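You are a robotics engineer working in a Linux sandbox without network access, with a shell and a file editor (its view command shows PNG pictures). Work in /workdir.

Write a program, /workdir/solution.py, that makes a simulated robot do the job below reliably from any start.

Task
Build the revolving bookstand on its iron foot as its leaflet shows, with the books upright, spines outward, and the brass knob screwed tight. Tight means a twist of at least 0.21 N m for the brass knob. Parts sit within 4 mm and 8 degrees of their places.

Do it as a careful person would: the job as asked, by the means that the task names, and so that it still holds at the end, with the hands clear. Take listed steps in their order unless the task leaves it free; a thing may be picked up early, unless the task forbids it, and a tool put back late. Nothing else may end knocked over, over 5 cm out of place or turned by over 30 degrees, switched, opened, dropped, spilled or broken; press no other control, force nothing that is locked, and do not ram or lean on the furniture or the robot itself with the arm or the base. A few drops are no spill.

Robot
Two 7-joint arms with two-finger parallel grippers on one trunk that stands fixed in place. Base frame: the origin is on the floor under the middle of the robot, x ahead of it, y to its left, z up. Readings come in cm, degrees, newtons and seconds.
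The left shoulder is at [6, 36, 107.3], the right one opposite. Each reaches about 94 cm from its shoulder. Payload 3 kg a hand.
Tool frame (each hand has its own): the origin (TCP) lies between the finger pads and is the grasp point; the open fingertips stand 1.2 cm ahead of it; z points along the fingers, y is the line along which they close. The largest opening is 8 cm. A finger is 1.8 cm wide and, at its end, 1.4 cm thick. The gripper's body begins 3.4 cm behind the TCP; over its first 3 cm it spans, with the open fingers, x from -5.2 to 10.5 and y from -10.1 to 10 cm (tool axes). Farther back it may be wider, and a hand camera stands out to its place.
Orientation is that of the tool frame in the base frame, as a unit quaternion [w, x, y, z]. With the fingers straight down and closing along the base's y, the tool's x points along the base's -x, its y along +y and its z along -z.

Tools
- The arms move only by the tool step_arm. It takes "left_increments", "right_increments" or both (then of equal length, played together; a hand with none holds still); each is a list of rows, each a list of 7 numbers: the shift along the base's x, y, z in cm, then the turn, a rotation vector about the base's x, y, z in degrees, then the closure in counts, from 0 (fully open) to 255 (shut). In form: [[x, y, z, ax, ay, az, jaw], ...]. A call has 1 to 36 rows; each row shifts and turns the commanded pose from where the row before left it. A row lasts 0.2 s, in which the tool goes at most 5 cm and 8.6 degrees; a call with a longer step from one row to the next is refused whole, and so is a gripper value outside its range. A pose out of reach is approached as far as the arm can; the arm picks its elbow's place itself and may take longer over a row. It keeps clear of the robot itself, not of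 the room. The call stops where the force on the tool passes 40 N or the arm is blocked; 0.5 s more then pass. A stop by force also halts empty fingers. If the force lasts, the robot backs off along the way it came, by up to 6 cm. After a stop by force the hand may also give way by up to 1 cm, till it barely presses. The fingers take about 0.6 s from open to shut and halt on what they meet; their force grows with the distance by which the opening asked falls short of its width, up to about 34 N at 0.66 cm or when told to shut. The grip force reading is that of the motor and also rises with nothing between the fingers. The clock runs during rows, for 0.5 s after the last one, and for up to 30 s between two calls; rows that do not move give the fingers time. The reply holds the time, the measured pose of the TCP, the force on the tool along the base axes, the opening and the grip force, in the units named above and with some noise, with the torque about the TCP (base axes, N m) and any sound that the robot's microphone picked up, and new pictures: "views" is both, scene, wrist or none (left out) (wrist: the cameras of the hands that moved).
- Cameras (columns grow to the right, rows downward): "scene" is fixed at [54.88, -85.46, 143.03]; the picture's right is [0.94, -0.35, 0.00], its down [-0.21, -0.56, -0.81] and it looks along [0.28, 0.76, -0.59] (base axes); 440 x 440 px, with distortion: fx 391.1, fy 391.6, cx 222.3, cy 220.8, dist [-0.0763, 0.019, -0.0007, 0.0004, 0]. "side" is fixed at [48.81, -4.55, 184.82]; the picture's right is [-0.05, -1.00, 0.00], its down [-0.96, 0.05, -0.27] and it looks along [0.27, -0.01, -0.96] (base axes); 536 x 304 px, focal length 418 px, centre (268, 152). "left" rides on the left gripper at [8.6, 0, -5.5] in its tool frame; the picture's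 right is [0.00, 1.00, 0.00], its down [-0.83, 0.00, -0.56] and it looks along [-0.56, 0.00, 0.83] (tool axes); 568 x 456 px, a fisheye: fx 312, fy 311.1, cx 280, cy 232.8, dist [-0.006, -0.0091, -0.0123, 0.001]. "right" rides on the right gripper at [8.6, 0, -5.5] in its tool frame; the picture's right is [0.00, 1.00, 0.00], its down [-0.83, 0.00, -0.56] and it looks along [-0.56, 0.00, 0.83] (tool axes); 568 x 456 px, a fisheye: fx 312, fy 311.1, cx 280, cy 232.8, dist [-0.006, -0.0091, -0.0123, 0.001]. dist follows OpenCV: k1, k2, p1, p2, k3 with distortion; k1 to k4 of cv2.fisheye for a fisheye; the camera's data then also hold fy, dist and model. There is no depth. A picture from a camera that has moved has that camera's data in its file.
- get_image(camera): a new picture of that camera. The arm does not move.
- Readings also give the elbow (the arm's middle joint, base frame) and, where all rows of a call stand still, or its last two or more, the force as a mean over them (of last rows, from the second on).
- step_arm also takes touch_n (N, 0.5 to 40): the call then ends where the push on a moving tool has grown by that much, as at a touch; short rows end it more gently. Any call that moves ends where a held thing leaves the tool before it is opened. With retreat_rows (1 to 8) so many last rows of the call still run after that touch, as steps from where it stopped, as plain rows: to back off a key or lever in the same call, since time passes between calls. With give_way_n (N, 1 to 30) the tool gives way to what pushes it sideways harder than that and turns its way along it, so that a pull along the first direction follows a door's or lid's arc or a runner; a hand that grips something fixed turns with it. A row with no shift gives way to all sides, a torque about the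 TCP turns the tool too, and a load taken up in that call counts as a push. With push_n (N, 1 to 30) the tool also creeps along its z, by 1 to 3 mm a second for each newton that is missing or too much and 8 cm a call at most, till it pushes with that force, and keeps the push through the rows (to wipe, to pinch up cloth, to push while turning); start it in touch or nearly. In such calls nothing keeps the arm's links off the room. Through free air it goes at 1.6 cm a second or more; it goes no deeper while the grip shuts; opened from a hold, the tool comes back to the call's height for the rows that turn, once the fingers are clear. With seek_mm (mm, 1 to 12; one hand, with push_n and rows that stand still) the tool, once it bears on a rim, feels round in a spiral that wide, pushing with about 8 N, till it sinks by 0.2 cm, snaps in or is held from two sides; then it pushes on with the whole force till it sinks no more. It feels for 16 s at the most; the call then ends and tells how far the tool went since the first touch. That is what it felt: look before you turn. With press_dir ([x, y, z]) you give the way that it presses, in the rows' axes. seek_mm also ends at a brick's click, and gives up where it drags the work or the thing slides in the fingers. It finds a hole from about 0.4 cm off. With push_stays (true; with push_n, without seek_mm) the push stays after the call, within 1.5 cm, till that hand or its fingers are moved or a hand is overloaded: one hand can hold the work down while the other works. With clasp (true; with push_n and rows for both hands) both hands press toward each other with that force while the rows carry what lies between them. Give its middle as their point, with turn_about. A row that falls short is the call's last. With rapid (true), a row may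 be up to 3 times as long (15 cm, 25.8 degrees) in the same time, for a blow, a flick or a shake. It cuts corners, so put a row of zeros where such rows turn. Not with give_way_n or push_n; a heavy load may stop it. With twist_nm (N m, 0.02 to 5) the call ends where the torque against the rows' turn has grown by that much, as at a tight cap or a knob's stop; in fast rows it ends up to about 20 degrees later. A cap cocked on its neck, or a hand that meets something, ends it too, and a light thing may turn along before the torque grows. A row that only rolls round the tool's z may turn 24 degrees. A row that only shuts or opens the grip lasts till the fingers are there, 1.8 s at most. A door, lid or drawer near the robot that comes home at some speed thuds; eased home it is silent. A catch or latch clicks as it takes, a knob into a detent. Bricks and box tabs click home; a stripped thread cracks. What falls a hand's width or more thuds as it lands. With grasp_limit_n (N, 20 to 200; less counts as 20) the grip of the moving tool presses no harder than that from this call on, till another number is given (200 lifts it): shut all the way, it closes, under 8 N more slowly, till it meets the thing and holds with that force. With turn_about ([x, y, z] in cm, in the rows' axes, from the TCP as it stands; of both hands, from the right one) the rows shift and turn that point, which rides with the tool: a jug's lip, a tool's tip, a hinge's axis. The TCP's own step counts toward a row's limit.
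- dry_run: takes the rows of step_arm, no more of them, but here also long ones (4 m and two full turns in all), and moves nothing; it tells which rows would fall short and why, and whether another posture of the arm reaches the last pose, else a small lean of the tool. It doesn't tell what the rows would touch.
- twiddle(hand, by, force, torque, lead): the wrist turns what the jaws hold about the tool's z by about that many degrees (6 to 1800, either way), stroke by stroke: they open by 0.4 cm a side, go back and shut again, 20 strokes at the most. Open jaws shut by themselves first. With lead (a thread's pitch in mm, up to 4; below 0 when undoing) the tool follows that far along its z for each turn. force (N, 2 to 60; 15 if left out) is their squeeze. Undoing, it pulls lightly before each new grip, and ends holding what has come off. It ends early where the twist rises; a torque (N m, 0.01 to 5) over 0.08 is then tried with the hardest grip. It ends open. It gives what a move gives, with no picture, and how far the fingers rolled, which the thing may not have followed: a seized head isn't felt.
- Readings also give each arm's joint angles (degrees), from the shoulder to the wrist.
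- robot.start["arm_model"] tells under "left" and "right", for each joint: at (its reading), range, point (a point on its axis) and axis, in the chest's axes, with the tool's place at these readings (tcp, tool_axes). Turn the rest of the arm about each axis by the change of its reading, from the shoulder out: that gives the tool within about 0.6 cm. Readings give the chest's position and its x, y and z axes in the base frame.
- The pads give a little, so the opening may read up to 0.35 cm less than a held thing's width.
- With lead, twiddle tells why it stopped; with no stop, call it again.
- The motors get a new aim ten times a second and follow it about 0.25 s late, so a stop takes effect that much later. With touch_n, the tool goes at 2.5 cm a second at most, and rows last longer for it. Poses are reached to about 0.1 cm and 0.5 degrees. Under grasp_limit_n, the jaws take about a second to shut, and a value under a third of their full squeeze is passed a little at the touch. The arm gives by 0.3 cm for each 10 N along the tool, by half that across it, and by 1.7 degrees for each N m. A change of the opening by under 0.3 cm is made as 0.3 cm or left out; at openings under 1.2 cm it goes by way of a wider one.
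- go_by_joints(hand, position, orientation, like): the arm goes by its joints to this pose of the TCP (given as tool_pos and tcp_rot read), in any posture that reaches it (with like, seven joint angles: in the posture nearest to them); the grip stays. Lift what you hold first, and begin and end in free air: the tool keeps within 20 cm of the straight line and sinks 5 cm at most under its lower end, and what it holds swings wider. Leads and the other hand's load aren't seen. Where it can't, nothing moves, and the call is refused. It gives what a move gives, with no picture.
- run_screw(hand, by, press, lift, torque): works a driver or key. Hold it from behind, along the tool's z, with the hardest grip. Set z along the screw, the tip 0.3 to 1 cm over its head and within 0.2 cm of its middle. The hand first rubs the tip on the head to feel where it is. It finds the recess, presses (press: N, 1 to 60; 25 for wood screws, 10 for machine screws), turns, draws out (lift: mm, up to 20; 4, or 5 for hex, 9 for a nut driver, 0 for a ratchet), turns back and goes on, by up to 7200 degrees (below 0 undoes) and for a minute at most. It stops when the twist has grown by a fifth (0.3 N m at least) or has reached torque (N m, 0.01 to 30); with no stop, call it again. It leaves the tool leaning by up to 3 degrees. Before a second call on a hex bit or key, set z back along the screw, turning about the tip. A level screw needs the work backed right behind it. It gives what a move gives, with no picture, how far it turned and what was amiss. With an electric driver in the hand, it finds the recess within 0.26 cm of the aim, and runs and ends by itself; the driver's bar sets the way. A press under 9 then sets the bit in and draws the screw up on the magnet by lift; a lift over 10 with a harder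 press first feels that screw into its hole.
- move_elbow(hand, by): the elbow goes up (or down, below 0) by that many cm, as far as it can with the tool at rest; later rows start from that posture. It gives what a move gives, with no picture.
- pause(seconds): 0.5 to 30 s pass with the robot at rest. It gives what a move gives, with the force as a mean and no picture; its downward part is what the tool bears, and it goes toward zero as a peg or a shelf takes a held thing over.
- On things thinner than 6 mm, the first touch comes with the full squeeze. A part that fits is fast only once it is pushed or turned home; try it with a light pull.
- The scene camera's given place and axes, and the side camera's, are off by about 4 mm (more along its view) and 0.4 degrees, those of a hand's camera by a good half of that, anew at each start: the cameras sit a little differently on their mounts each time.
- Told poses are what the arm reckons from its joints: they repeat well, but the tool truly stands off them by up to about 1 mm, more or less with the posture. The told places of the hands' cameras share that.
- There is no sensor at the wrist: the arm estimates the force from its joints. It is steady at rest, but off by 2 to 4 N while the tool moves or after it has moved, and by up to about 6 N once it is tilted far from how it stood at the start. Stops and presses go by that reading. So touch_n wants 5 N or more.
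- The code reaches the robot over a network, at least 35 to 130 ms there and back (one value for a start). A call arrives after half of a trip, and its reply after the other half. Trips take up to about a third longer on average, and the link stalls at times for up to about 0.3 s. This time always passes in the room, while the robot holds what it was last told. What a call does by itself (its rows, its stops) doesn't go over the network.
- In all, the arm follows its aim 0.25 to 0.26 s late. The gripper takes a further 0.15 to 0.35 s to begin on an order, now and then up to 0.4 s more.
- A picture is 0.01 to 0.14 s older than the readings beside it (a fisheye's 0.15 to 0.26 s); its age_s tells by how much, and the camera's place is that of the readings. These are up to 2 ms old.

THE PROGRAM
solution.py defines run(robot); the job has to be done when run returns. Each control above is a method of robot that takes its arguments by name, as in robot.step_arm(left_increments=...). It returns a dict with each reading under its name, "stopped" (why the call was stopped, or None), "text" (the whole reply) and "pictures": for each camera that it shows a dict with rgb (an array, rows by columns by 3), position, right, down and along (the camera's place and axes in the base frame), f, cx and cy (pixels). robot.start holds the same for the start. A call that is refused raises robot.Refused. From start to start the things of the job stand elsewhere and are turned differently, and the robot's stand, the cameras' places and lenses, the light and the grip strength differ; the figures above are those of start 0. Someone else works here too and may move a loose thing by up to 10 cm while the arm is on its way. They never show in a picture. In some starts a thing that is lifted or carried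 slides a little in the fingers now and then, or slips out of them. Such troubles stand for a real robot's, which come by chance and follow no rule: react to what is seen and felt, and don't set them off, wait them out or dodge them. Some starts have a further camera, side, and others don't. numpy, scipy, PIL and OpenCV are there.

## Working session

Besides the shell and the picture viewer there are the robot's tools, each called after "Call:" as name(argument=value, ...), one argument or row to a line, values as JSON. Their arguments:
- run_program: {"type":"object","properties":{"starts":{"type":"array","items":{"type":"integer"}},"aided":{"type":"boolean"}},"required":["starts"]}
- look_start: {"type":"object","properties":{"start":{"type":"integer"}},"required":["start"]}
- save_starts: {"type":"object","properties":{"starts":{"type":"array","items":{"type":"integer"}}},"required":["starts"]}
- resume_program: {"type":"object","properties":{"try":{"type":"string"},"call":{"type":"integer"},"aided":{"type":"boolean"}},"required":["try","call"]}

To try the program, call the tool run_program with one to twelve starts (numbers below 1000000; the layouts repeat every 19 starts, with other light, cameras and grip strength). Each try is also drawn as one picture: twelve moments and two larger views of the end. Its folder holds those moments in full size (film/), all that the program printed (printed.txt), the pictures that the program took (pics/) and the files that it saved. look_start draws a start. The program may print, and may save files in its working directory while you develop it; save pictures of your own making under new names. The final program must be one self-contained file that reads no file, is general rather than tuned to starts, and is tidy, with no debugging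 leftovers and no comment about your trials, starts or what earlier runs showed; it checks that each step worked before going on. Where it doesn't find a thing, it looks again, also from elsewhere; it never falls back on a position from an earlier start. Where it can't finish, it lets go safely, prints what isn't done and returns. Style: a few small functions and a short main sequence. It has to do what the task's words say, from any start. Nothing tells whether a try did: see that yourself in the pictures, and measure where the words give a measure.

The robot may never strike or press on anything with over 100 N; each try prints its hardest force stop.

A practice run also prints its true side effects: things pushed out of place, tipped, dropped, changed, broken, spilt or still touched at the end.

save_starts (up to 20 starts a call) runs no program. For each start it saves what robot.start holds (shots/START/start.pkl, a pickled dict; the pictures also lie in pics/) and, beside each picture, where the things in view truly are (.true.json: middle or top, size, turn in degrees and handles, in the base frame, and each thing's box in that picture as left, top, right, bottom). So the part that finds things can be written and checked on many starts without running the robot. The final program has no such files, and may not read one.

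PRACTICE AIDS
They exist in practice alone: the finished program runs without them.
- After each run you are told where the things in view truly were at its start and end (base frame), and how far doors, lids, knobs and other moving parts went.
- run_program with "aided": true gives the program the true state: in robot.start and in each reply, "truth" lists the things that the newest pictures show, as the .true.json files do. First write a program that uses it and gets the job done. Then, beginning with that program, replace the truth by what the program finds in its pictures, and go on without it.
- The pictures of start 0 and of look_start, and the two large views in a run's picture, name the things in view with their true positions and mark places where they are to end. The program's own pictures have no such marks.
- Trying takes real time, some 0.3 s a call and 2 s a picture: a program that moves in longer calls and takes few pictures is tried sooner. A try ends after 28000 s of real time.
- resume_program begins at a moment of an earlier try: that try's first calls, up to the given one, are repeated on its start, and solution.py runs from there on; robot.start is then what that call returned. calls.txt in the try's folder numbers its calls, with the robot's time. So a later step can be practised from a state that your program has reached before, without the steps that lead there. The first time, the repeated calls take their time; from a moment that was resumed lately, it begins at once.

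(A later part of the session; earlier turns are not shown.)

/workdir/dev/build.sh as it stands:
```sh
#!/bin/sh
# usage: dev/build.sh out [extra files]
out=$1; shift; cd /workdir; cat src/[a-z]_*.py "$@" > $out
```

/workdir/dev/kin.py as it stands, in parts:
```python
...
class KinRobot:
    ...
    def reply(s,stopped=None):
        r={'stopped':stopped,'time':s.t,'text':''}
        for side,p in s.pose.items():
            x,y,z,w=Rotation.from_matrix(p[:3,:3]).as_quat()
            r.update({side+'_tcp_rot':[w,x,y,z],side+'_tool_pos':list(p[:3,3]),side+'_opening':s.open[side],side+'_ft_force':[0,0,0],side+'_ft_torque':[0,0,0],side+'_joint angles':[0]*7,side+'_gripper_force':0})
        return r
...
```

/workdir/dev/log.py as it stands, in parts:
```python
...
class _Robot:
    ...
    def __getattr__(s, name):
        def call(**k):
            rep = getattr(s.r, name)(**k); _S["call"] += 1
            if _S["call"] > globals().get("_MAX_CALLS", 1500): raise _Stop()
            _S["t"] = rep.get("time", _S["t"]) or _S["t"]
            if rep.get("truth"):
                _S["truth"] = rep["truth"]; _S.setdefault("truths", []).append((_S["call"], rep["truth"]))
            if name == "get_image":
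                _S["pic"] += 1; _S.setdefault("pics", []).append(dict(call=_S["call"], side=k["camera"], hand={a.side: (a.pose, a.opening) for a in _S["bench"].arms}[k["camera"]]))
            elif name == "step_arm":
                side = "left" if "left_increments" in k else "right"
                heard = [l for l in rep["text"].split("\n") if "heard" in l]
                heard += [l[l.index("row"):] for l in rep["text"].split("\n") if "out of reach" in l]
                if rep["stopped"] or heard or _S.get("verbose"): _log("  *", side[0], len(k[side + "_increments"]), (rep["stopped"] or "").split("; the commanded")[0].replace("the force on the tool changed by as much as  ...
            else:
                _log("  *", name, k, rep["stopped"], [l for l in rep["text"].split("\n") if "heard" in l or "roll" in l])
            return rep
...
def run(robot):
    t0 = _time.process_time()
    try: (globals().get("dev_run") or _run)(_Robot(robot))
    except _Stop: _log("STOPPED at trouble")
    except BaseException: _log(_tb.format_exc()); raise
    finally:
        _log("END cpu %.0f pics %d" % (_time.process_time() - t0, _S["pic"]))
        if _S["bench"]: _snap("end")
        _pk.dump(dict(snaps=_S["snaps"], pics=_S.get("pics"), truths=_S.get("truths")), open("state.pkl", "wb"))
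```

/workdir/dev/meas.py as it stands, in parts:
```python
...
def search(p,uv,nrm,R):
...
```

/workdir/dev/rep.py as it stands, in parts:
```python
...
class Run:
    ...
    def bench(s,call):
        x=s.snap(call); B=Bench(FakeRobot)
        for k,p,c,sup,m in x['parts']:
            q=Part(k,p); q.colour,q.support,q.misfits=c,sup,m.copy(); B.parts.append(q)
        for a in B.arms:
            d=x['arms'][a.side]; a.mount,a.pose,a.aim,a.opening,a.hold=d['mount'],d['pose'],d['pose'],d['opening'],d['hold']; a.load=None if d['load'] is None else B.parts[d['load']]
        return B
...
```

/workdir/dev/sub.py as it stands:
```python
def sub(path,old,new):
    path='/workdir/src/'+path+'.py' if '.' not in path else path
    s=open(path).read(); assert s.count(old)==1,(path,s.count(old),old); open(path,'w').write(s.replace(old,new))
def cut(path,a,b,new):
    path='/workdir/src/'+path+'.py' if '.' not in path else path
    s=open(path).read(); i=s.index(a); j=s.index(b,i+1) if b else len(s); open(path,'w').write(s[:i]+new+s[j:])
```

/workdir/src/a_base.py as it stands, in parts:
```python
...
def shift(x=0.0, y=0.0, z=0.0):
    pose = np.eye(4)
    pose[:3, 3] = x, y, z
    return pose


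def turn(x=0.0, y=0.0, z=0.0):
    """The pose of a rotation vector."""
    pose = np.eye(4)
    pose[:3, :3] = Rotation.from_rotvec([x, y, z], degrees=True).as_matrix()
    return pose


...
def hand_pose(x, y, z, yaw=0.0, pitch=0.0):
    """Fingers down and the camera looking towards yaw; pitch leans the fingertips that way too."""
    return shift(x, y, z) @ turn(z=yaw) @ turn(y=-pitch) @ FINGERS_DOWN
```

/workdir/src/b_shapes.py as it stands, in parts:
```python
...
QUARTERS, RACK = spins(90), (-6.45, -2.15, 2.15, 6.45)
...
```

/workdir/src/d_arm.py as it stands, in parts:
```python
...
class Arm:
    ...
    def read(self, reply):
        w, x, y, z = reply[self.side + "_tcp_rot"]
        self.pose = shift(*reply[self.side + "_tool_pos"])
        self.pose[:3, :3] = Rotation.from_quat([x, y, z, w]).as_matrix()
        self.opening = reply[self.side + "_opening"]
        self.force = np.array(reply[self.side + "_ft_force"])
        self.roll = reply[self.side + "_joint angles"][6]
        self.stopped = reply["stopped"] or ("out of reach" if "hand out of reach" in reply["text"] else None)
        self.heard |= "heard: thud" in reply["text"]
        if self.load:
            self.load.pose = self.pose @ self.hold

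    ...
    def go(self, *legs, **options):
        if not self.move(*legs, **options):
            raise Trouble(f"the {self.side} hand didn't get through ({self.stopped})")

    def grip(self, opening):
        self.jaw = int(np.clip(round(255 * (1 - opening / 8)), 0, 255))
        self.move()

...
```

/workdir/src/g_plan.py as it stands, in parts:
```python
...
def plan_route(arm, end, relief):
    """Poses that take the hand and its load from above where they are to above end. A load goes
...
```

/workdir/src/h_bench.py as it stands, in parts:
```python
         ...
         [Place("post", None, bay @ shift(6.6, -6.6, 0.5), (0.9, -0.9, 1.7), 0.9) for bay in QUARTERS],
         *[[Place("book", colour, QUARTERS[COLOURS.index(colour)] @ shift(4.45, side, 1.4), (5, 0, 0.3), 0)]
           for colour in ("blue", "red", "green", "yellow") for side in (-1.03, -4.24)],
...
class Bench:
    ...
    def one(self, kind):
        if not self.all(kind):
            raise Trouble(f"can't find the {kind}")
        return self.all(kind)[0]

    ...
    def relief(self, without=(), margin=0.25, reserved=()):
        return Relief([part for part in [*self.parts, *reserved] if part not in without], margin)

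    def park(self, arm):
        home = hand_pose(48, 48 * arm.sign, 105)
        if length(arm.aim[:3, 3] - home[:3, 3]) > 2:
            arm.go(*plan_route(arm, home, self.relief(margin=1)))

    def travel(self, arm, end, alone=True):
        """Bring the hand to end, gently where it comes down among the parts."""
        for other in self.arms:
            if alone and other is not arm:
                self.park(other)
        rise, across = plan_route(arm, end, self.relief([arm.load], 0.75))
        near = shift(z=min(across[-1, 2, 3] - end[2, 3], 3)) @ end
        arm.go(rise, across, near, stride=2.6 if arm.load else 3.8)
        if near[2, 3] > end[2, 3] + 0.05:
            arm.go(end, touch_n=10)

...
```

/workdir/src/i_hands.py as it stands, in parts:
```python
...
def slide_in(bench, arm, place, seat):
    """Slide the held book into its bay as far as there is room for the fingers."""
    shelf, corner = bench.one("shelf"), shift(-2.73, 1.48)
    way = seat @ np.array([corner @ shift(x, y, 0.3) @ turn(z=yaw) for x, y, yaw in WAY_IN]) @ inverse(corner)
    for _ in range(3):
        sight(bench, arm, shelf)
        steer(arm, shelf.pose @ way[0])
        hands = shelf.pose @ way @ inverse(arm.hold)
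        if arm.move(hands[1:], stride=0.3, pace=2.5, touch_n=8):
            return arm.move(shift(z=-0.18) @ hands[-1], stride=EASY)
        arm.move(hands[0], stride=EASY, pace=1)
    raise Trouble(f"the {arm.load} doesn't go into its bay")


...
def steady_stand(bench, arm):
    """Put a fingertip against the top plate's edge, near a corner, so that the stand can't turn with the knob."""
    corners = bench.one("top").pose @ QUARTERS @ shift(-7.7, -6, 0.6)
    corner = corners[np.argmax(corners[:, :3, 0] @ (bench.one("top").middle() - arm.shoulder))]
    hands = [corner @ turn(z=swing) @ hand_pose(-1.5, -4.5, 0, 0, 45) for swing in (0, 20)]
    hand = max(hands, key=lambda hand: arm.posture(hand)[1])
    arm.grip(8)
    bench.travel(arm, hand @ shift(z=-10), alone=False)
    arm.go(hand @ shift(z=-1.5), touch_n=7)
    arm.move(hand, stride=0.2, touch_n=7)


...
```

```bash
cd /workdir; for r in runs/050*; do echo $r; grep -E 'TROUBLE|heard|END|STOP|Error|recognise (True|False)' $r/log.txt | cut -c1-220 | head -14; done
```

```text
runs/050_start77
  51 c28  -> recognise True placed 0; weak/tilted: post [74.59 -43.14 75.40 y-91.2 t0.0] s0.40/138 T[-0.01 -0.04  0.  ]
 148 c66  -> recognise True placed 0; weak/tilted: 
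 884 c500 TROUBLE the red book doesn't go into its bay
 953 c537  -> recognise True placed 12; weak/tilted: 
1267 c705  -> recognise True placed 17; weak/tilted: 
1597 c790  -> recognise True placed 19; weak/tilted: 
1597 c790 END cpu 85 pics 209
runs/050_start78
  51 c28  -> recognise True placed 0; weak/tilted: post [78.27 -47.92 75.40 y91.9 t0.0] s0.42/114 T[-0.03 -0.02 -0.  ]
  92 c40  -> recognise True placed 0; weak/tilted: 
 350 c182 TROUBLE the divider slipped out of the fingers
 403 c212  -> recognise True placed 3; weak/tilted: divider [78.40 16.91 76.66 y164.9 t89.5] s0.66/262 T[0.   0.09 0.  ]
 471 c238  -> recognise True placed 3; weak/tilted: divider [78.35 16.90 76.62 y165.7 t90.0] s0.65/390 T[-0.02  0.07 -0.08]; yellow book [61.32 -47.45 74.73 y-89.1 t2.2] s0.61/279 T[-0.02  0.01 -0.17]
 669 c362 TROUBLE the right hand didn't get through (out of reach)
 721 c392  -> recognise True placed 7; weak/tilted: yellow book [61.36 -47.38 74.73 y-88.7 t2.2] s0.63/174 T[ 0.02  0.08 -0.17]
1282 c702  -> recognise True placed 17; weak/tilted: 
1368 c751 TROUBLE the left hand didn't get through (out of reach)
1368 c751 STOPPED at trouble
1368 c751 END cpu 92 pics 201
runs/050_start79
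  49 c28  -> recognise True placed 0; weak/tilted: 
 990 c566  -> recognise True placed 17; weak/tilted: 
1308 c652  -> recognise True placed 19; weak/tilted: 
1308 c652 END cpu 59 pics 169
runs/050_start80
  53 c28  -> recognise True placed 0; weak/tilted: 
  97 c40  -> recognise True placed 0; weak/tilted: 
 129 c53  -> recognise True placed 0; weak/tilted: 
 154 c65  -> recognise True placed 0; weak/tilted: post [81.86 -48.33 75.40 y-86.4 t0.0] s0.41/435 T[-0.04 -0.13  0.  ]
 458 c234 TROUBLE the divider slipped out of the fingers
 516 c264  -> recognise True placed 4; weak/tilted: 
 547 c276  -> recognise True placed 4; weak/tilted: 
 683 c392 TROUBLE the divider doesn't go into its place
 752 c428  -> recognise True placed 4; weak/tilted: 
 815 c454  -> recognise True placed 4; weak/tilted: post [77.58 -48.25 75.40 y-79.8 t0.0] s0.43/217 T[-0.01 -0.05  0.  ]
 880 c480  -> recognise True placed 4; weak/tilted: post [73.20 -48.11 75.31 y-109.4 t0.6] s0.42/395 T[-0.06 -0.03 -0.09]; post [77.57 -48.19 75.40 y-74.1 t0.0] s0.41/428 T[-0.03  0.01  0.  ]
 909 c492  -> recognise True placed 4; weak/tilted: post [73.19 -48.10 75.31 y-105.4 t0.6] s0.42/411 T[-0.06 -0.02 -0.09]; post [81.89 -48.19 75.40 y-95.2 t0.0] s0.42/535 T[-0.01  0.11  0.  ]; post [77.57 -48.17 75.40 y-
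1039 c568 TROUBLE the right hand didn't get through (out of reach)
1039 c568 STOPPED at trouble
```

```bash
cd /workdir; for r in runs/050*; do [ -d keep/$(basename $r) ] || cp -rl $r keep/; done; df -h . | tail -1; for s in 78 80; do grep -B6 'TROUBLE.*reach' runs/050_start$s/log.txt | cut -c1-210; done
```

```text
/dev/vda        252G  3.8G   78G   5% /
 658 c357    -> height_over 0.12 F[ 0.  -0.6  0. ]
 660 c360   -> check post [58.40 -4.37 77.41 y-125.9 t0.1] s0.63/22 T[0.11 0.03 0.01]
 660 c360 follow right post PLACE cost -17.0 [86.83 -48.00 75.40 y88.1 t0.0] -> [76.83 -1.43 77.38 y39.1 t0.1]
 660 c360  pick w1.2
 669 c362     * r 34  row 31 (row 31: joint 1 at its end (1 is at the shoulder); short by 0.5 cm and 1.0 degrees) [85.93, -48.36, 88.46] F [-2.5, -0.4, -0.7] o 2.49
 669 c362   !! pick the right hand didn't get through (out of reach)
 669 c362 TROUBLE the right hand didn't get through (out of reach)
--
1353 c745     -> steer err [ 0.02  0.02  0.   -0.14  0.03 -0.38]
1355 c746      * r 8 row 5 (right hand): TOUCH [67.51, -3.03, 91.2] F [-0.4, -1.9, 0.8] o 2.93
1355 c747     -> height_over 0.76 F[-0.4 -1.9  0.8]
1364 c749   steady_stand 
1368 c751      * l 21  row 14 (row 14: the arm would meet the other arm; short by 2.2 cm and 2.0 degrees) [48.34, 9.2, 97.79] F [3.4, -2.7, -0.9] o 8.0
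1368 c751    !! steady_stand the left hand didn't get through (out of reach)
1368 c751 TROUBLE the left hand didn't get through (out of reach)
1028 c563    -> height_over 0.00 F[-0.3 -2.4  0. ]
1030 c566   -> check post [58.49 -0.69 77.41 y-118.2 t0.1] s0.57/22 T[-0.    0.11  0.01]
1030 c566 follow right post PLACE cost -19.2 [86.19 -48.23 75.40 y-150.4 t0.0] -> [76.36 4.72 77.39 y166.8 t0.1]
1030 c566  pick w1.2
1039 c568     * r 36  row 33 (row 33: joint 1 at its end (1 is at the shoulder); short by 0.4 cm and 1.0 degrees) [85.59, -48.68, 88.57] F [-1.9, -1.9, 0.9] o 2.48
1039 c568   !! pick the right hand didn't get through (out of reach)
1039 c568 TROUBLE the right hand didn't get through (out of reach)
```

View /workdir/runs/050_start79/film.png

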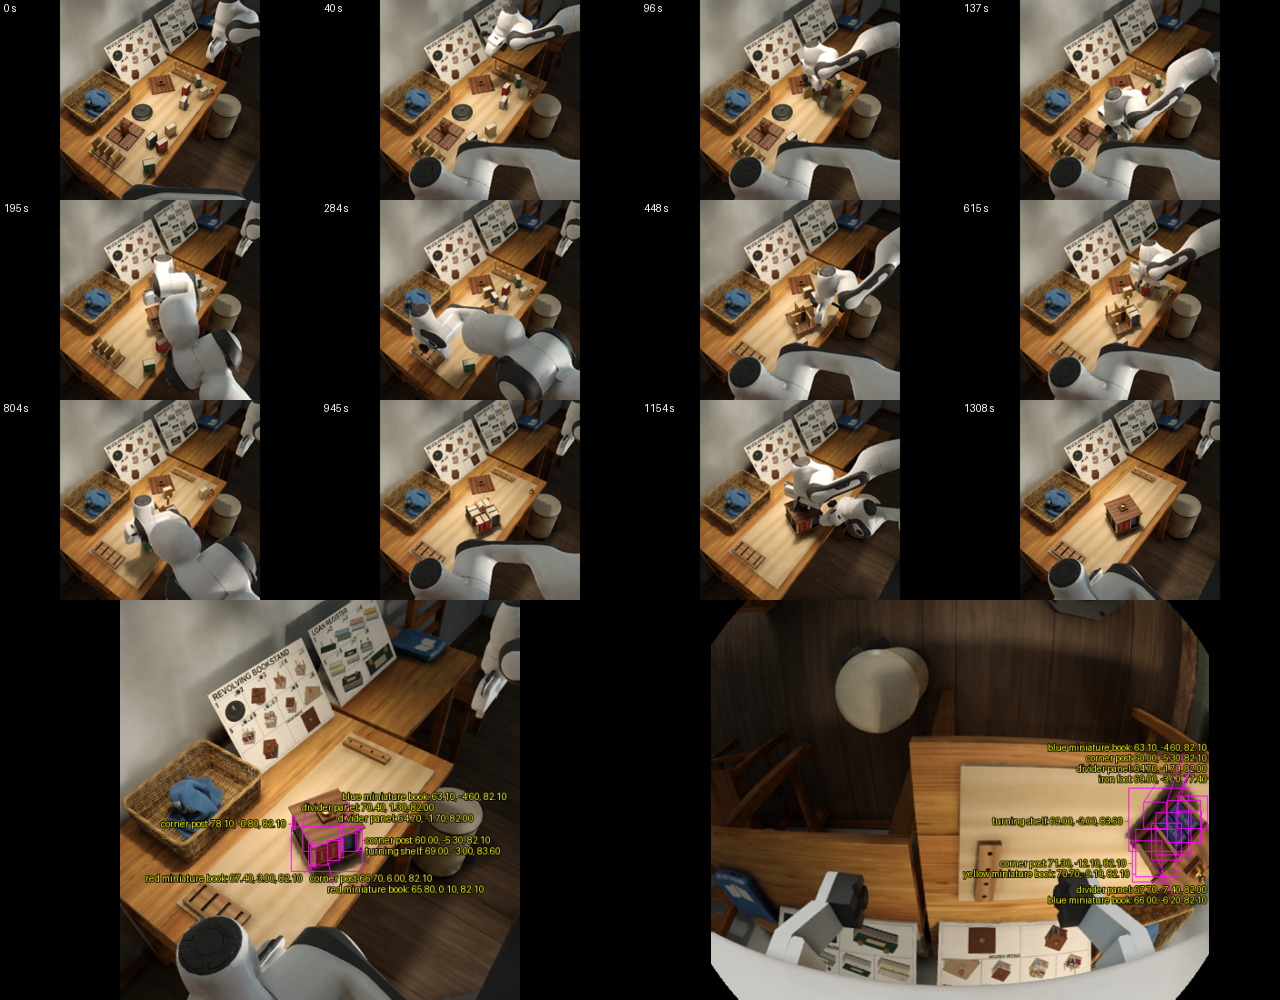

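```bash
cd /workdir; ls runs/050_start79/ runs/050_start79/film | tr '\n' ' '; sed -n '/follow .* top/,$p' runs/050_start79/log.txt | grep -v -E 'look_at|steer' | cut -c1-200 | head -40; echo; awk '/c4[6-9][0-9] |c500 /' runs/050_start77/log.txt | cut -c1-190 | tail -28; head -c 600 runs/050_start78/calls.txt
```

```text
runs/050_start79/: calls.txt film film.png log.txt pics printed.txt solution.py state.pkl  runs/050_start79/film: 00_0s.png 01_40s.png 02_96s.png 03_137s.png 04_195s.png 05_284s.png 06_448s.png 07_615s.png 08_804s.png 09_945s.png 10_1154s.png 11_1308s.png  990 c566 follow right top PLACE cost -10.0 [87.30 -26.62 74.90 y49.3 t0.1] -> [68.99 -2.91 86.86 y152.4 t0.0]
1002 c569   -> confirm shelf [68.92 -2.88 76.86 y152.8 t0.0] s0.62/72 T[-0.08  0.02 -0.07]
1002 c569  pick w4.0
1010 c573    -> confirm top [87.40 -26.65 74.89 y49.3 t0.1] s0.75/97 
1014 c575   -> pick True o3.98 [87.41 -26.75 77.31 y-41.0 t14.8]
1025 c579  insert 
1025 c580    -> sight shelf [68.94 -2.81 76.86 y153.2 t0.0] s0.61/41 T[-0.06  0.09 -0.07] | rel [-0.01 0.18 4.15 y-0.6 t0.5]
1026 c582    -> sight shelf [69.03 -2.81 76.86 y152.4 t0.0] s0.78/41 T[ 0.03  0.09 -0.07] | rel [0.09 0.12 3.76 y0.7 t0.3]
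1034 c589    -> height_over 0.08 F[-0.2  1.  -0.5]
1037 c592   -> confirm top [69.05 -2.78 86.85 y152.7 t0.0] s0.79/96 
1037 c592 follow right knob PLACE cost -15.4 [57.39 -39.55 74.90 y-4.0 t0.0] -> [69.00 -2.78 89.03 y2.4 t0.0]
1037 c592  pick w3.0
1044 c596    -> confirm knob [57.27 -39.60 74.90 y-1.1 t0.0] s0.62/26 
1048 c598   -> pick True o2.75 [57.29 -39.57 76.26 y58.7 t0.3]
1048 c598  screw_on 
1059 c602   insert 
1059 c603     -> sight shelf [68.99 -2.94 76.86 y152.5 t0.0] s0.74/39 T[-0.01 -0.04 -0.07] | rel [0.07 -0.09 2.19 y14.7 t0.5]
1060 c605     -> sight shelf [69.00 -2.97 76.86 y152.6 t0.0] s0.74/38 T[ 0.   -0.07 -0.07] | rel [0.03 0.03 1.86 y14.6 t0.2]
1066 c610      * r 8 row 5 (right hand): TOUCH [68.96, -2.89, 91.21] F [0.4, 0.4, 1.8] o 2.75
1066 c611     -> height_over 0.82 F[0.4 0.4 1.8]
1077 c613   steady_stand 
1154 c619     * twiddle {'hand': 'right', 'by': 1080, 'lead': 1.25, 'torque': 0.28} None ['fingers rolled: 920.0']
1217 c620     * twiddle {'hand': 'right', 'by': 1080, 'lead': 1.25, 'torque': 0.28} None ['fingers rolled: 900.0']
1244 c621     * twiddle {'hand': 'right', 'by': 1080, 'lead': 1.25, 'torque': 0.28} the twist at the wrist rose to the torque asked for ['fingers rolled: 143.0']
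1308 c652 recognise 12 views
1308 c652  -> recognise True placed 19; weak/tilted: 
1308 c652 END cpu 59 pics 169

 808 c460   -> pick True o2.99 [81.23 -10.20 81.33 y148.9 t0.3]
 809 c462   -> look_at_load s0.43/35 dhold [0.06 0.03 0.72 0.19 1.54 0.28]
 811 c463  set_down 
 811 c464    -> look_at_load s0.66/30 dhold [0.05 0.02 0.72 0.38 1.17 0.12]
 816 c469    -> confirm red book [81.32 -10.45 74.90 y150.8 t0.0] s0.56/35 T[-0.68  0.35  0.  ]
 816 c469 follow right red book PLACE cost -3.4 [81.32 -10.45 74.90 y150.8 t0.0] -> [72.24 -9.86 78.28 y-30.6 t0.1]
 816 c469  pick w3.0
 824 c473    -> confirm red book [81.50 -10.48 74.90 y152.0 t0.0] s0.55/24 T[-0.5   0.32  0.  ]
 828 c475   -> pick True o2.96 [79.29 -9.31 82.06 y-27.9 t0.2]
 830 c477   -> look_at_load s0.45/16 dhold [-1.28 -0.01 -0.04 -0.13 -7.81  0.54]
 836 c478  slide_in 
 836 c479     -> look_at_load s0.76/25 dhold [-1.12  0.02  0.01 -0.27 -6.93  0.57]
 836 c479    -> sight shelf [68.91 -3.07 76.87 y-29.7 t0.1] s0.78/14 T[ 0.01 -0.16 -0.05] | rel [6.75 0.01 0.33 y-1.0 t0.6]
 840 c483    -> steer err [ 0.01 -0.04  0.02  0.16  0.26 -0.1 ]
 844 c484     * r 26 row 17 (right hand): TOUCH [77.32, -12.43, 86.22] F [-1.1, -2.0, -0.4] o 2.96
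 850 c486     -> look_at_load s0.58/26 dhold [-1.12  0.06  0.03 -0.37 -6.6   0.42]
 850 c486    -> sight shelf [68.91 -2.99 76.87 y-30.6 t0.1] s0.75/18 T[ 0.01 -0.08 -0.05] | rel [7.14 0.41 0.23 y14.3 t0.5]
 854 c490    -> steer err [-0.    0.04  0.03 -0.18 -0.29 -0.01]
 858 c491     * r 28 row 21 (right hand): TOUCH [76.68, -12.41, 86.29] F [-2.3, -2.5, 0.6] o 2.96
 865 c493     -> look_at_load s0.53/28 dhold [-0.76  0.13  0.26 -0.5  -3.07 -0.02]
 865 c493    -> sight shelf [68.87 -2.99 76.87 y-31.2 t0.1] s0.76/18 T[-0.03 -0.08 -0.05] | rel [7.56 0.60 0.11 y14.0 t3.6]
 869 c497    -> steer err [ 0.03 -0.08  0.04  0.05 -0.07 -0.01]
 874 c498     * r 27 row 24 (right hand): TOUCH [75.66, -11.94, 86.3] F [-0.3, -1.5, -1.0] o 2.96
 884 c500   !! slide_in the red book doesn't go into its bay
 884 c500 TROUBLE the red book doesn't go into its bay
 884 c500 let_go 
1 6.0 s step_arm
2 8.1 s step_arm
3 10.8 s step_arm
4 10.9 s get_image
5 12.8 s step_arm
6 12.9 s get_image
7 16.3 s step_arm
8 16.3 s get_image
9 19.7 s step_arm
10 19.8 s get_image
11 22.1 s step_arm
12 22.1 s get_image
13 25.1 s step_arm
14 25.2 s get_image
15 30.0 s step_arm
16 31.9 s step_arm
17 32.0 s get_image
18 34.0 s step_arm
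19 34.0 s get_image
20 37.4 s step_arm
21 37.4 s get_image
22 40.8 s step_arm
23 40.9 s get_image
24 42.9 s step_arm
25 42.9 s get_image
26 45.9 s step_arm
27 45.9 s get_image
28 51.1 s step_arm
29 75.4 s step_arm
30 76.5 s step_arm
31 76.5 s get_image
32 80.5 s
```

```bash
cd /workdir; awk '/c4[3-5][0-9] |c46[0-2] /' runs/050_start77/log.txt | cut -c1-190 | tail -22; cat dev/rep.py | head -40; cd dev; OMP_NUM_THREADS=1 python3 rep.py 050_start77 book 458 462 469 473 477 479 | tail -8
```

```text
 754 c431   -> confirm red book [73.94 -7.13 78.28 y-30.9 t0.1] s0.63/35 T[ 0.04 -0.12 -0.02]
 754 c431 push_home 
 767 c438   -> check red book [72.15 -6.07 78.28 y-30.6 t0.1] s0.67/35 T[-0.06 -0.07 -0.02]
 767 c438 follow right red book ASIDE cost 8.0 [59.66 10.42 74.90 y-55.0 t0.0] -> [81.50 -10.50 74.90 y150.0 t0.0]
 767 c438  pick w3.0
 777 c442    -> confirm red book [59.71 10.29 74.90 y-55.5 t0.0] s0.61/35 T[ 0.11 -0.11 -0.  ]
 782 c444   -> pick True o2.99 [58.73 11.70 82.17 y-55.6 t15.2]
 783 c446   -> look_at_load s0.81/22 dhold [-0.1   0.06 -0.05  0.11 -0.81 -0.77]
 793 c448  set_down 
 793 c449    -> look_at_load s0.62/26 dhold [-0.07  0.18 -0.06 -0.47 -1.02 -0.88]
 798 c454    -> confirm red book [81.23 -10.13 74.90 y149.5 t0.0] s0.58/35 T[-0.57  0.37 -0.  ]
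 798 c454 follow right red book ASIDE cost 9.1 [81.23 -10.13 74.90 y149.5 t0.0] -> [81.50 -10.50 74.90 y150.0 t0.0]
 798 c454  pick w3.0
 804 c458    -> confirm red book [81.24 -10.18 74.90 y148.5 t0.0] s0.59/35 T[-0.57  0.32 -0.  ]
 808 c460   -> pick True o2.99 [81.23 -10.20 81.33 y148.9 t0.3]
 809 c462   -> look_at_load s0.43/35 dhold [0.06 0.03 0.72 0.19 1.54 0.28]
"""replay helpers: R=Run('023'); R.view(call); R.bench(call)"""
from off import *
class Run:
    def __init__(s,name):
        s.dir=(sorted(glob.glob(f'/workdir/keep/{name}*'))+sorted(glob.glob(f'/workdir/runs/{name}*')))[0]; d=pickle.load(open(s.dir+'/state.pkl','rb')); s.snaps,s.pics,s.truths=d['snaps'],d['pics'],d.get('truths')
    def snap(s,call): return [x for x in s.snaps if x['call']<=call][-1]
    def bench(s,call):
        x=s.snap(call); B=Bench(FakeRobot)
        for k,p,c,sup,m in x['parts']:
            q=Part(k,p); q.colour,q.support,q.misfits=c,sup,m.copy(); B.parts.append(q)
        for a in B.arms:
            d=x['arms'][a.side]; a.mount,a.pose,a.aim,a.opening,a.hold=d['mount'],d['pose'],d['pose'],d['opening'],d['hold']; a.load=None if d['load'] is None else B.parts[d['load']]
        return B
    def view(s,call,B):
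        p=next(p for p in s.pics if p['call']==call); a=next(a for a in B.arms if a.side==p['side']); a.pose,a.opening=p['hand']
        F=sorted((f for f in glob.glob(s.dir+'/pics/*.png') if '/000_' not in f and 'scene' not in f),key=lambda f:int(os.path.basename(f).split('_')[0]))
        f=F[len(F)-len(s.pics)+[q['call'] for q in s.pics].index(call)]; assert p['side'] in f
        return View(loadpic(f),a)
    def offset(s): return 0
    def calls(s,a,b): return [p['call'] for p in s.pics if a<=p['call']<=b]
def tile(ims,cols):
    ims=[i for i in ims if i is not None]; h=max(i.shape[0] for i in ims); w=max(i.shape[1] for i in ims)
    ims=[np.pad(i,((0,h-i.shape[0]),(0,w-i.shape[1]),(0,0))) for i in ims]+[np.zeros((h,w,3),np.uint8)]*(-len(ims)%cols)
    return np.vstack([np.hstack(ims[i:i+cols]) for i in range(0,len(ims),cols)])
if __name__=='__main__':
    R=Run(sys.argv[1]); ims=[]; kinds=sys.argv[2].split(',')
    for c in map(int,sys.argv[3:]):
        B=R.bench(c); v=R.view(c,B); parts=[q for q in B.parts if q.kind in kinds or ('load' in kinds and q is v.arm.load) or ('all' in kinds and q.kind not in('table','mat'))]
        im=overlay(v,parts,B.parts,568,whole=True) if 'zoom' not in kinds else overlay(v,parts,B.parts,500)
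        if im is not None: cv2.putText(im,str(c),(5,20),0,.7,(0,255,255),2); ims.append(im)
    cv2.imwrite('/workdir/v/a.png',tile(ims,2 if len(ims)<5 else 3))
```

View /workdir/v/a.png

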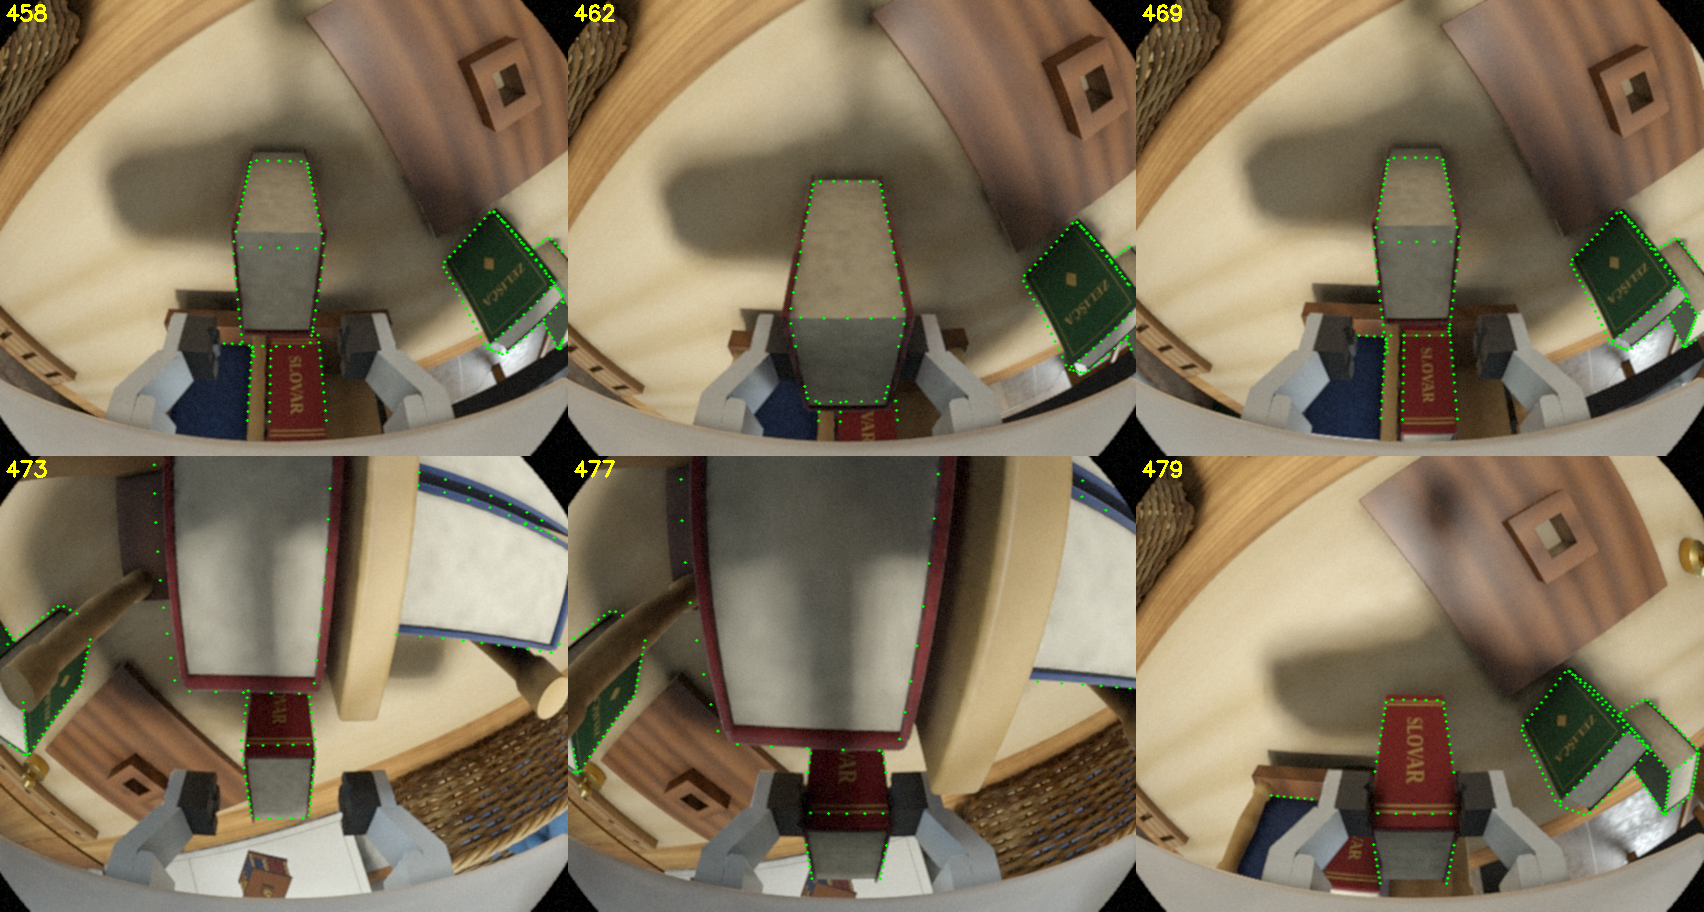

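```bash
cd /workdir; awk '/c2[2-3][0-9] |c2[7-9][0-9] |c3[0-1][0-9] /' runs/050_start80/log.txt | grep -v -E 'steer|pick w' | cut -c1-170 | head -48;  awk '/c49[2-9] |c5[0-1][0-9] /' runs/050_start80/log.txt | grep -v -E 'steer|pick w' | cut -c1-170 | head -16
```

```text
 435 c220  set_down 
 435 c221    -> look_at_load s0.86/34 dhold [-0.02  0.04 -0.01 -0.   -0.33  0.29]
 440 c226    -> confirm divider [81.53 13.17 74.90 y-179.7 t0.0] s0.91/37 T[-0.07 -0.03  0.03]
 440 c226 follow left divider PLACE cost -5.7 [81.53 13.17 74.90 y-179.7 t0.0] -> [69.00 6.62 77.31 y-122.8 t0.0]
 453 c231    -> confirm divider [81.56 13.10 74.90 y-179.9 t0.0] s0.89/32 T[-0.04 -0.1   0.03]
 457 c233   -> pick True o0.70 [81.58 13.05 84.24 y-179.5 t0.1]
 458 c234    * l 3 row 3 (left hand): the held thing left the tool [81.59, 13.06, 85.97] F [-0.3, 0.4, -0.8] o 0.0
 458 c234  !! follow the divider slipped out of the fingers
 458 c234 TROUBLE the divider slipped out of the fingers
 458 c234 let_go 
 547 c276 recognise 16 views
 547 c276  -> recognise True placed 4; weak/tilted: 
 547 c276 follow left divider PLACE cost -5.0 [81.61 13.05 74.90 y0.2 t0.0] -> [69.00 6.59 77.29 y-122.7 t0.0]
 568 c281    -> confirm divider [81.54 13.15 74.90 y0.3 t0.0] s0.85/32 T[-0.06  0.05  0.03]
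 572 c283   -> pick True o0.70 [81.50 13.18 84.29 y0.6 t0.2]
 573 c285   -> look_at_load s0.84/25 dhold [-0.06 -0.04 -0.    0.65 -0.48  0.71]
 580 c287  insert 
 580 c288     -> look_at_load s0.86/25 dhold [-0.02 -0.04  0.    0.59  0.25  0.51]
 580 c288    -> sight shelf [67.52 2.27 76.89 y147.3 t0.0] s0.78/81 T[ 0.03 -0.03 -0.04] | rel [1.12 0.06 1.79 y-179.5 t0.8]
 581 c290     -> look_at_load s0.87/25 dhold [-0.   -0.02  0.    0.61  0.23  0.49]
 581 c290    -> sight shelf [67.55 2.26 76.89 y147.3 t0.0] s0.79/86 T[ 0.05 -0.04 -0.03] | rel [-0.00 0.02 1.38 y179.9 t0.3]
 584 c292     * l 7 row 7 (left hand): TOUCH [69.12, 6.74, 87.18] F [-0.3, 1.8, 1.6] o 0.7
 584 c293    -> height_over 0.44 F[-0.3  1.8  1.6]
 586 c295     -> look_at_load s0.60/28 dhold [ 0.26 -0.06 -0.5   0.89 -0.    0.22]
 586 c295    -> sight shelf [67.54 2.26 76.89 y147.5 t0.0] s0.81/84 T[ 0.04 -0.04 -0.03] | rel [0.24 0.01 1.50 y-180.0 t0.7]
 592 c300     * l 7 row 4 (left hand): TOUCH [68.82, 6.32, 87.12] F [0.9, 1.3, 1.4] o 0.7
 592 c301    -> height_over 0.89 F[0.9 1.3 1.4]
 594 c303     -> look_at_load s0.51/28 dhold [ 0.22 -0.03 -0.5   0.86 -0.52 -0.07]
 594 c303    -> sight shelf [67.54 2.14 76.89 y147.9 t0.0] s0.80/78 T[ 0.04  0.04 -0.03] | rel [-0.07 -0.02 1.48 y179.9 t0.4]
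 597 c305     * l 7 row 5 (left hand): TOUCH [68.82, 6.3, 87.14] F [0.6, 1.3, 1.3] o 0.7
 597 c306    -> height_over 0.91 F[0.6 1.3 1.3]
 600 c308     -> look_at_load s0.57/27 dhold [ 0.45 -0.05 -0.5   1.01  0.61 -0.26]
 600 c308    -> sight shelf [67.53 2.14 76.89 y148.0 t0.0] s0.81/83 T[ 0.03  0.04 -0.03] | rel [0.24 0.00 1.54 y-180.0 t1.3]
 605 c313     * l 7 row 4 (left hand): TOUCH [68.79, 6.29, 87.11] F [0.6, 3.3, 1.9] o 0.7
 605 c314    -> height_over 0.93 F[0.6 3.3 1.9]
 607 c316     -> look_at_load s0.51/27 dhold [ 0.56 -0.01 -0.51  0.88  1.43 -0.18]
 607 c316    -> sight shelf [67.51 2.06 76.90 y148.4 t0.0] s0.78/75 T[ 0.11 -0.04 -0.03] | rel [0.18 -0.00 1.39 y179.7 t1.0]
 909 c492 recognise 32 views
 909 c492  -> recognise True placed 4; weak/tilted: post [73.19 -48.10 75.31 y-105.4 t0.6] s0.42/411 T[-0.06 -0.02 -0.09]; post [81.89 -48.19 75.40 y-95.2 t0.0] s0.42/535
 909 c492 follow left divider PLACE cost -4.2 [80.62 13.00 74.93 y0.3 t0.2] -> [68.56 6.35 77.30 y-118.5 t0.1]
 930 c497    -> confirm divider [80.59 13.08 74.93 y0.5 t0.2] s0.87/32 T[0.01 0.08 0.06]
 934 c499   -> pick True o0.70 [80.63 13.11 84.30 y0.7 t0.4]
 936 c501   -> look_at_load s0.83/25 dhold [ 0.01 -0.05 -0.    0.63  0.11  0.56]
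 942 c503  insert 
 942 c504     -> look_at_load s0.84/25 dhold [-0.02 -0.04 -0.    0.62  0.02  0.38]
 942 c504    -> sight shelf [67.45 1.92 76.89 y151.6 t0.1] s0.79/81 T[ 0.06  0.01 -0.03] | rel [1.15 0.12 1.79 y-179.9 t0.1]
 943 c506     -> look_at_load s0.88/25 dhold [ 0.   -0.04 -0.    0.7   0.07  0.44]
 943 c506    -> sight shelf [67.46 1.91 76.89 y151.6 t0.1] s0.78/86 T[ 0.07  0.   -0.03] | rel [-0.06 0.01 1.43 y179.5 t0.2]
 949 c511     * l 7 row 5 (left hand): TOUCH [68.65, 6.29, 87.67] F [0.7, 0.5, -0.2] o 0.7
 949 c512    -> height_over 0.94 F[ 0.7  0.5 -0.2]
 951 c514     -> look_at_load s0.93/25 dhold [-0.02  0.01 -0.    0.5  -0.02  0.45]
 951 c514    -> sight shelf [67.48 1.89 76.89 y151.6 t0.1] s0.78/89 T[ 0.09 -0.02 -0.03] | rel [-0.02 -0.06 1.48 y179.9 t0.2]
```

```bash
cd /workdir; cat > dev/st.py <<'EOF'
"""attempt heights per part: st.py RUN"""
import sys,glob,re
for d in sorted(glob.glob(f'/workdir/runs/{sys.argv[1]}*')):
    out=[]
    for l in open(d+'/log.txt'):
        m=re.search(r'follow (\w)\w+ (?:(\w)\w+ )?(\w+) (PLACE|ASIDE)',l)
        if m: out.append(' '+m[1].upper()+(m[2].upper() if m[2] else m[3][:2])+('~' if m[4]=='ASIDE' else ''))
        m=re.search(r'height_over ([-.\d]+)',l)
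        if m and float(m[1])>.29: out.append('(%.1f)'%float(m[1]))
        if 'TOUCH' in l and out and re.match(r' [LR][RGBY]',[o for o in out if o[0]==' '][-1]): out.append('!')
        if 'TROUBLE' in l: out.append('<%s %s>'%(l.split()[1],l.split('TROUBLE')[1].strip()[:46]))
        if 'heard' in l: out.append('<%s %s>'%(l.split()[1],l.split('heard:')[1].split('[')[0].strip()))
        m=re.search(r'recognise (\d+) views',l)
        if m: out.append(' v'+m[1])
        if 'END' in l or 'Error' in l: out.append(' '+l.strip())
    print(d.split('/')[-1][4:],''.join(out)[:900])
EOF
python3 dev/st.py 050
```

```text
start77  v12 v24 RG~ LY~ Rkn~ Rfo~ Lsh Ldi Ldi Ldi Ldi~ Ldi Rpo Rpo Rpo Rpo LB LB~ LB RR RR~ RR~ RR!!!<c500 the red book doesn't go into its bay>! v12 RR~ RR RG RG RY LY v12 Rto Rkn(0.8) v12 1597 c790 END cpu 85 pics 209
start78  v12 v16 RB~ LR~ Rfo~ Lsh Ldi Ldi(0.9) Ldi<c182 the divider slipped out of the fingers> v12 v20 Ldi~ Ldi(1.0) Ldi~ Ldi Rpo Rpo Rpo<c362 the right hand didn't get through (out of reac> v12 Rpo Rpo RB RB RR RR RG LG RY~ LY RY~ LY v12 Rto Rkn(0.8)<c751 the left hand didn't get through (out of reach> 1368 c751 END cpu 92 pics 201
start79  v12 RY~ Rfo~ RB~ Lsh Ldi Ldi Ldi(1.0)(1.0)(1.1) Ldi~ Ldi Rpo Rpo Rpo Rpo RB RB RR LR LG RG~ LG RY RY v12 Rto Rkn(0.8) v12 1308 c652 END cpu 59 pics 169
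start80  v12 v16 v20 v24 RY~ LR~ Rfo~ Lsh Ldi(0.7) Ldi Ldi Ldi~ Ldi<c234 the divider slipped out of the fingers> v12 v16 Ldi(0.4)(0.9)(0.9)(0.9)(0.9)(0.9)(0.9)(1.0)(0.9)(0.9)(0.9)(0.9)(1.0)(1.1)<c392 the divider doesn't go into its place> v12 v20 v28 v32 Ldi(0.9) Rpo Rpo Rpo<c568 the right hand didn't get through (out of reac> 1039 c568 END cpu 105 pics 168
```

```bash
cd /workdir/dev && cat > /tmp/e1.py <<'EOF'
from sub import *
cut('i_hands','''    corners = bench.one("top").pose''','''    arm.grip(8)''','''    hands = bench.one("top").pose @ QUARTERS @ shift(-7.7, -6, 0.6) @ turn(z=20) @ hand_pose(-1.5, -4.5, 0, 0, 45)
    hand = hands[np.argmin(arm.sign * hands[:, 1, 2])]
''')
sub('i_hands','''shift(x, y, 0.3) @ turn(z=yaw)''','''shift(x, y, place.entry[2]) @ turn(z=yaw)''')
sub('i_hands','''shift(z=-0.18) @ hands[-1]''','''shift(z=0.12 - place.entry[2]) @ hands[-1]''')
sub('h_bench','(5, 0, 0.3), 0)]','(5, 0, 0.7), 0)]')
sub('d_arm','''        self.roll = reply[self.side + "_joint angles"][6]
''','''        self.wound_up = abs(reply[self.side + "_joint angles"][2]) > 45
''')
sub('d_arm','''    def grip(self, opening):''','''    def unwind(self):
        """Bring the elbow back over the shoulder, with the hand where it is."""
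        x, y, z, w = Rotation.from_matrix(self.pose[:3, :3]).as_quat().tolist()
        with contextlib.suppress(self.robot.Refused):
            self.read(self.robot.go_by_joints(hand=self.side, position=self.pose[:3, 3].tolist(),
                                              orientation=[w, x, y, z], like=[-16, -18, 0, 140, 0, 58, -16]))
        self.aim = self.pose

    def grip(self, opening):''')
sub('h_bench','''            arm.go(*plan_route(arm, home, self.relief(margin=1)))
''','''            arm.go(*plan_route(arm, home, self.relief(margin=1)))
        if arm.wound_up:
            arm.unwind()
''')
sub('h_bench','''            if alone and other is not arm:
''','''            if (arm.wound_up and not arm.load) if other is arm else alone:
''')
sub('/workdir/dev/log.py','''                if rep["stopped"] or heard or''','''                J = rep[side + "_joint angles"]; _S.setdefault("joints", []).append((_S["call"], side, J, rep[side + "_tool_pos"]))
                if rep["stopped"] or heard or''')
sub('/workdir/dev/log.py','''truths=_S.get("truths"))''','''truths=_S.get("truths"), joints=_S.get("joints"))''')
EOF
PYTHONPATH=$PYTHONPATH:. python3 /tmp/e1.py; grep -n '\.roll\b\|\.force' ../src/*; sed -n '/^def overlay/,/^def /p' off.py | head -30; cat res.py; python3 - <<'EOF'
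import cv2,glob,pickle,os,numpy as np
d='/workdir/keep/050_start77'; P=pickle.load(open(d+'/state.pkl','rb'))['pics']
F=sorted((f for f in glob.glob(d+'/pics/*.png') if '/000_' not in f),key=lambda f:int(os.path.basename(f).split('_')[0]))
import re
C=[int(re.search(r'c(\d+)',l)[1]) for l in open(d+'/log.txt') if 'confirm' in l and 'book' in l]
ims=[]
for c in C[4:28:2]:
    im=cv2.imread(F[[p['call'] for p in P].index(c)])[130:430,200:360]; im=cv2.resize(im,None,fx=1.7,fy=1.7,interpolation=cv2.INTER_CUBIC); cv2.putText(im,str(c),(3,20),0,.6,(0,255,255),2); ims.append(im)
cv2.imwrite('/workdir/v/a.png',np.vstack([np.hstack(ims[:6]),np.hstack(ims[6:12])]))
EOF
```

```text
../src/b_shapes.py:36:            for start, end in zip(corners, np.roll(corners, -1, 0)):
../src/b_shapes.py:56:        ahead = np.roll(mesh, -1, 1)
../src/c_vision.py:248:            votes[:-1] += 0.6 * (np.roll(votes[:-1], 1, 0) + np.roll(votes[:-1], -1, 0))
../src/d_arm.py:26:        self.force = np.array(reply[self.side + "_ft_force"])
def overlay(view,parts,scene=(),size=400,whole=False):
    uv=[view.project(carry_points(parts[i].pose,p)) for i,v,p,t,w in visible_edges(parts,[view],scene)]
    if not uv and not whole: return None
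    uv=np.vstack(uv) if uv else np.zeros((0,2))
    if whole: k=size/568; A=np.array([[k,0,0],[0,k,0]]); dim=(size,int(456*k))
    else:
        c=(uv.min(0)+uv.max(0))/2; h=max(25,(uv.max(0)-uv.min(0)).max()/2+10); k=size/2/h; A=np.array([[k,0,size/2-k*c[0]],[0,k,size/2-k*c[1]]]); dim=(size,size)
    im=cv2.warpAffine((255*(view.rgb[:,:,::-1]/255.)**.75).astype(np.uint8),A,dim,flags=cv2.INTER_CUBIC)
    for u in uv@A[:,:2].T+A[:,2]: cv2.circle(im,(int(u[0]*16),int(u[1]*16)),14,(0,255,0),-1,cv2.LINE_AA,4)
    return im
"""python3 res.py RUN call [addon.py] -> builds solution.py that restores the bench state of that moment"""
import sys,base64,subprocess
from rep import *
R=Run(sys.argv[1]); x=R.snap(int(sys.argv[2])); print('state of',x['tag'],x['call'])
st=dict(parts=[(k,p.tolist(),c,float(s),m.tolist()) for k,p,c,s,m in x['parts']],arms={s:dict(mount=d['mount'].tolist(),hold=None if d['hold'] is None else d['hold'].tolist(),load=d['load']) for s,d in x['arms'].items()})
model=json.loads(json.dumps(FakeRobot.start['arm_model'],default=lambda o:o.tolist()))
open('/tmp/_res.py','w').write('''
_ARM_MODEL = %r
_STATE = %r
_init0 = Bench.__init__
def _restore(B, robot):
    _init0(B, robot); B.surveyed = True
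    for k, p, c, s, m in _STATE["parts"]:
        q = Part(k, np.array(p)); q.colour, q.support, q.misfits = c, s, np.array(m); B.parts.append(q)
    for a in B.arms:
        d = _STATE["arms"][a.side]; a.mount = np.array(d["mount"]); a.jaw = int(np.clip(round(255 * (1 - a.opening / 8)), 0, 255))
        if d["load"] is not None:
            a.load, a.hold, a.jaw = B.parts[d["load"]], np.array(d["hold"]), 255; a.source = a.load.pose; a.load.pose = a.pose @ a.hold; _S["hold0"] = a.hold
    if "_fix" in globals(): _fix(B)
Bench.__init__ = _restore
'''%(model,st))
subprocess.run(['/workdir/dev/build.sh','solution.py','dev/log.py','/tmp/_res.py',*['dev/'+a for a in sys.argv[3:]]])
```

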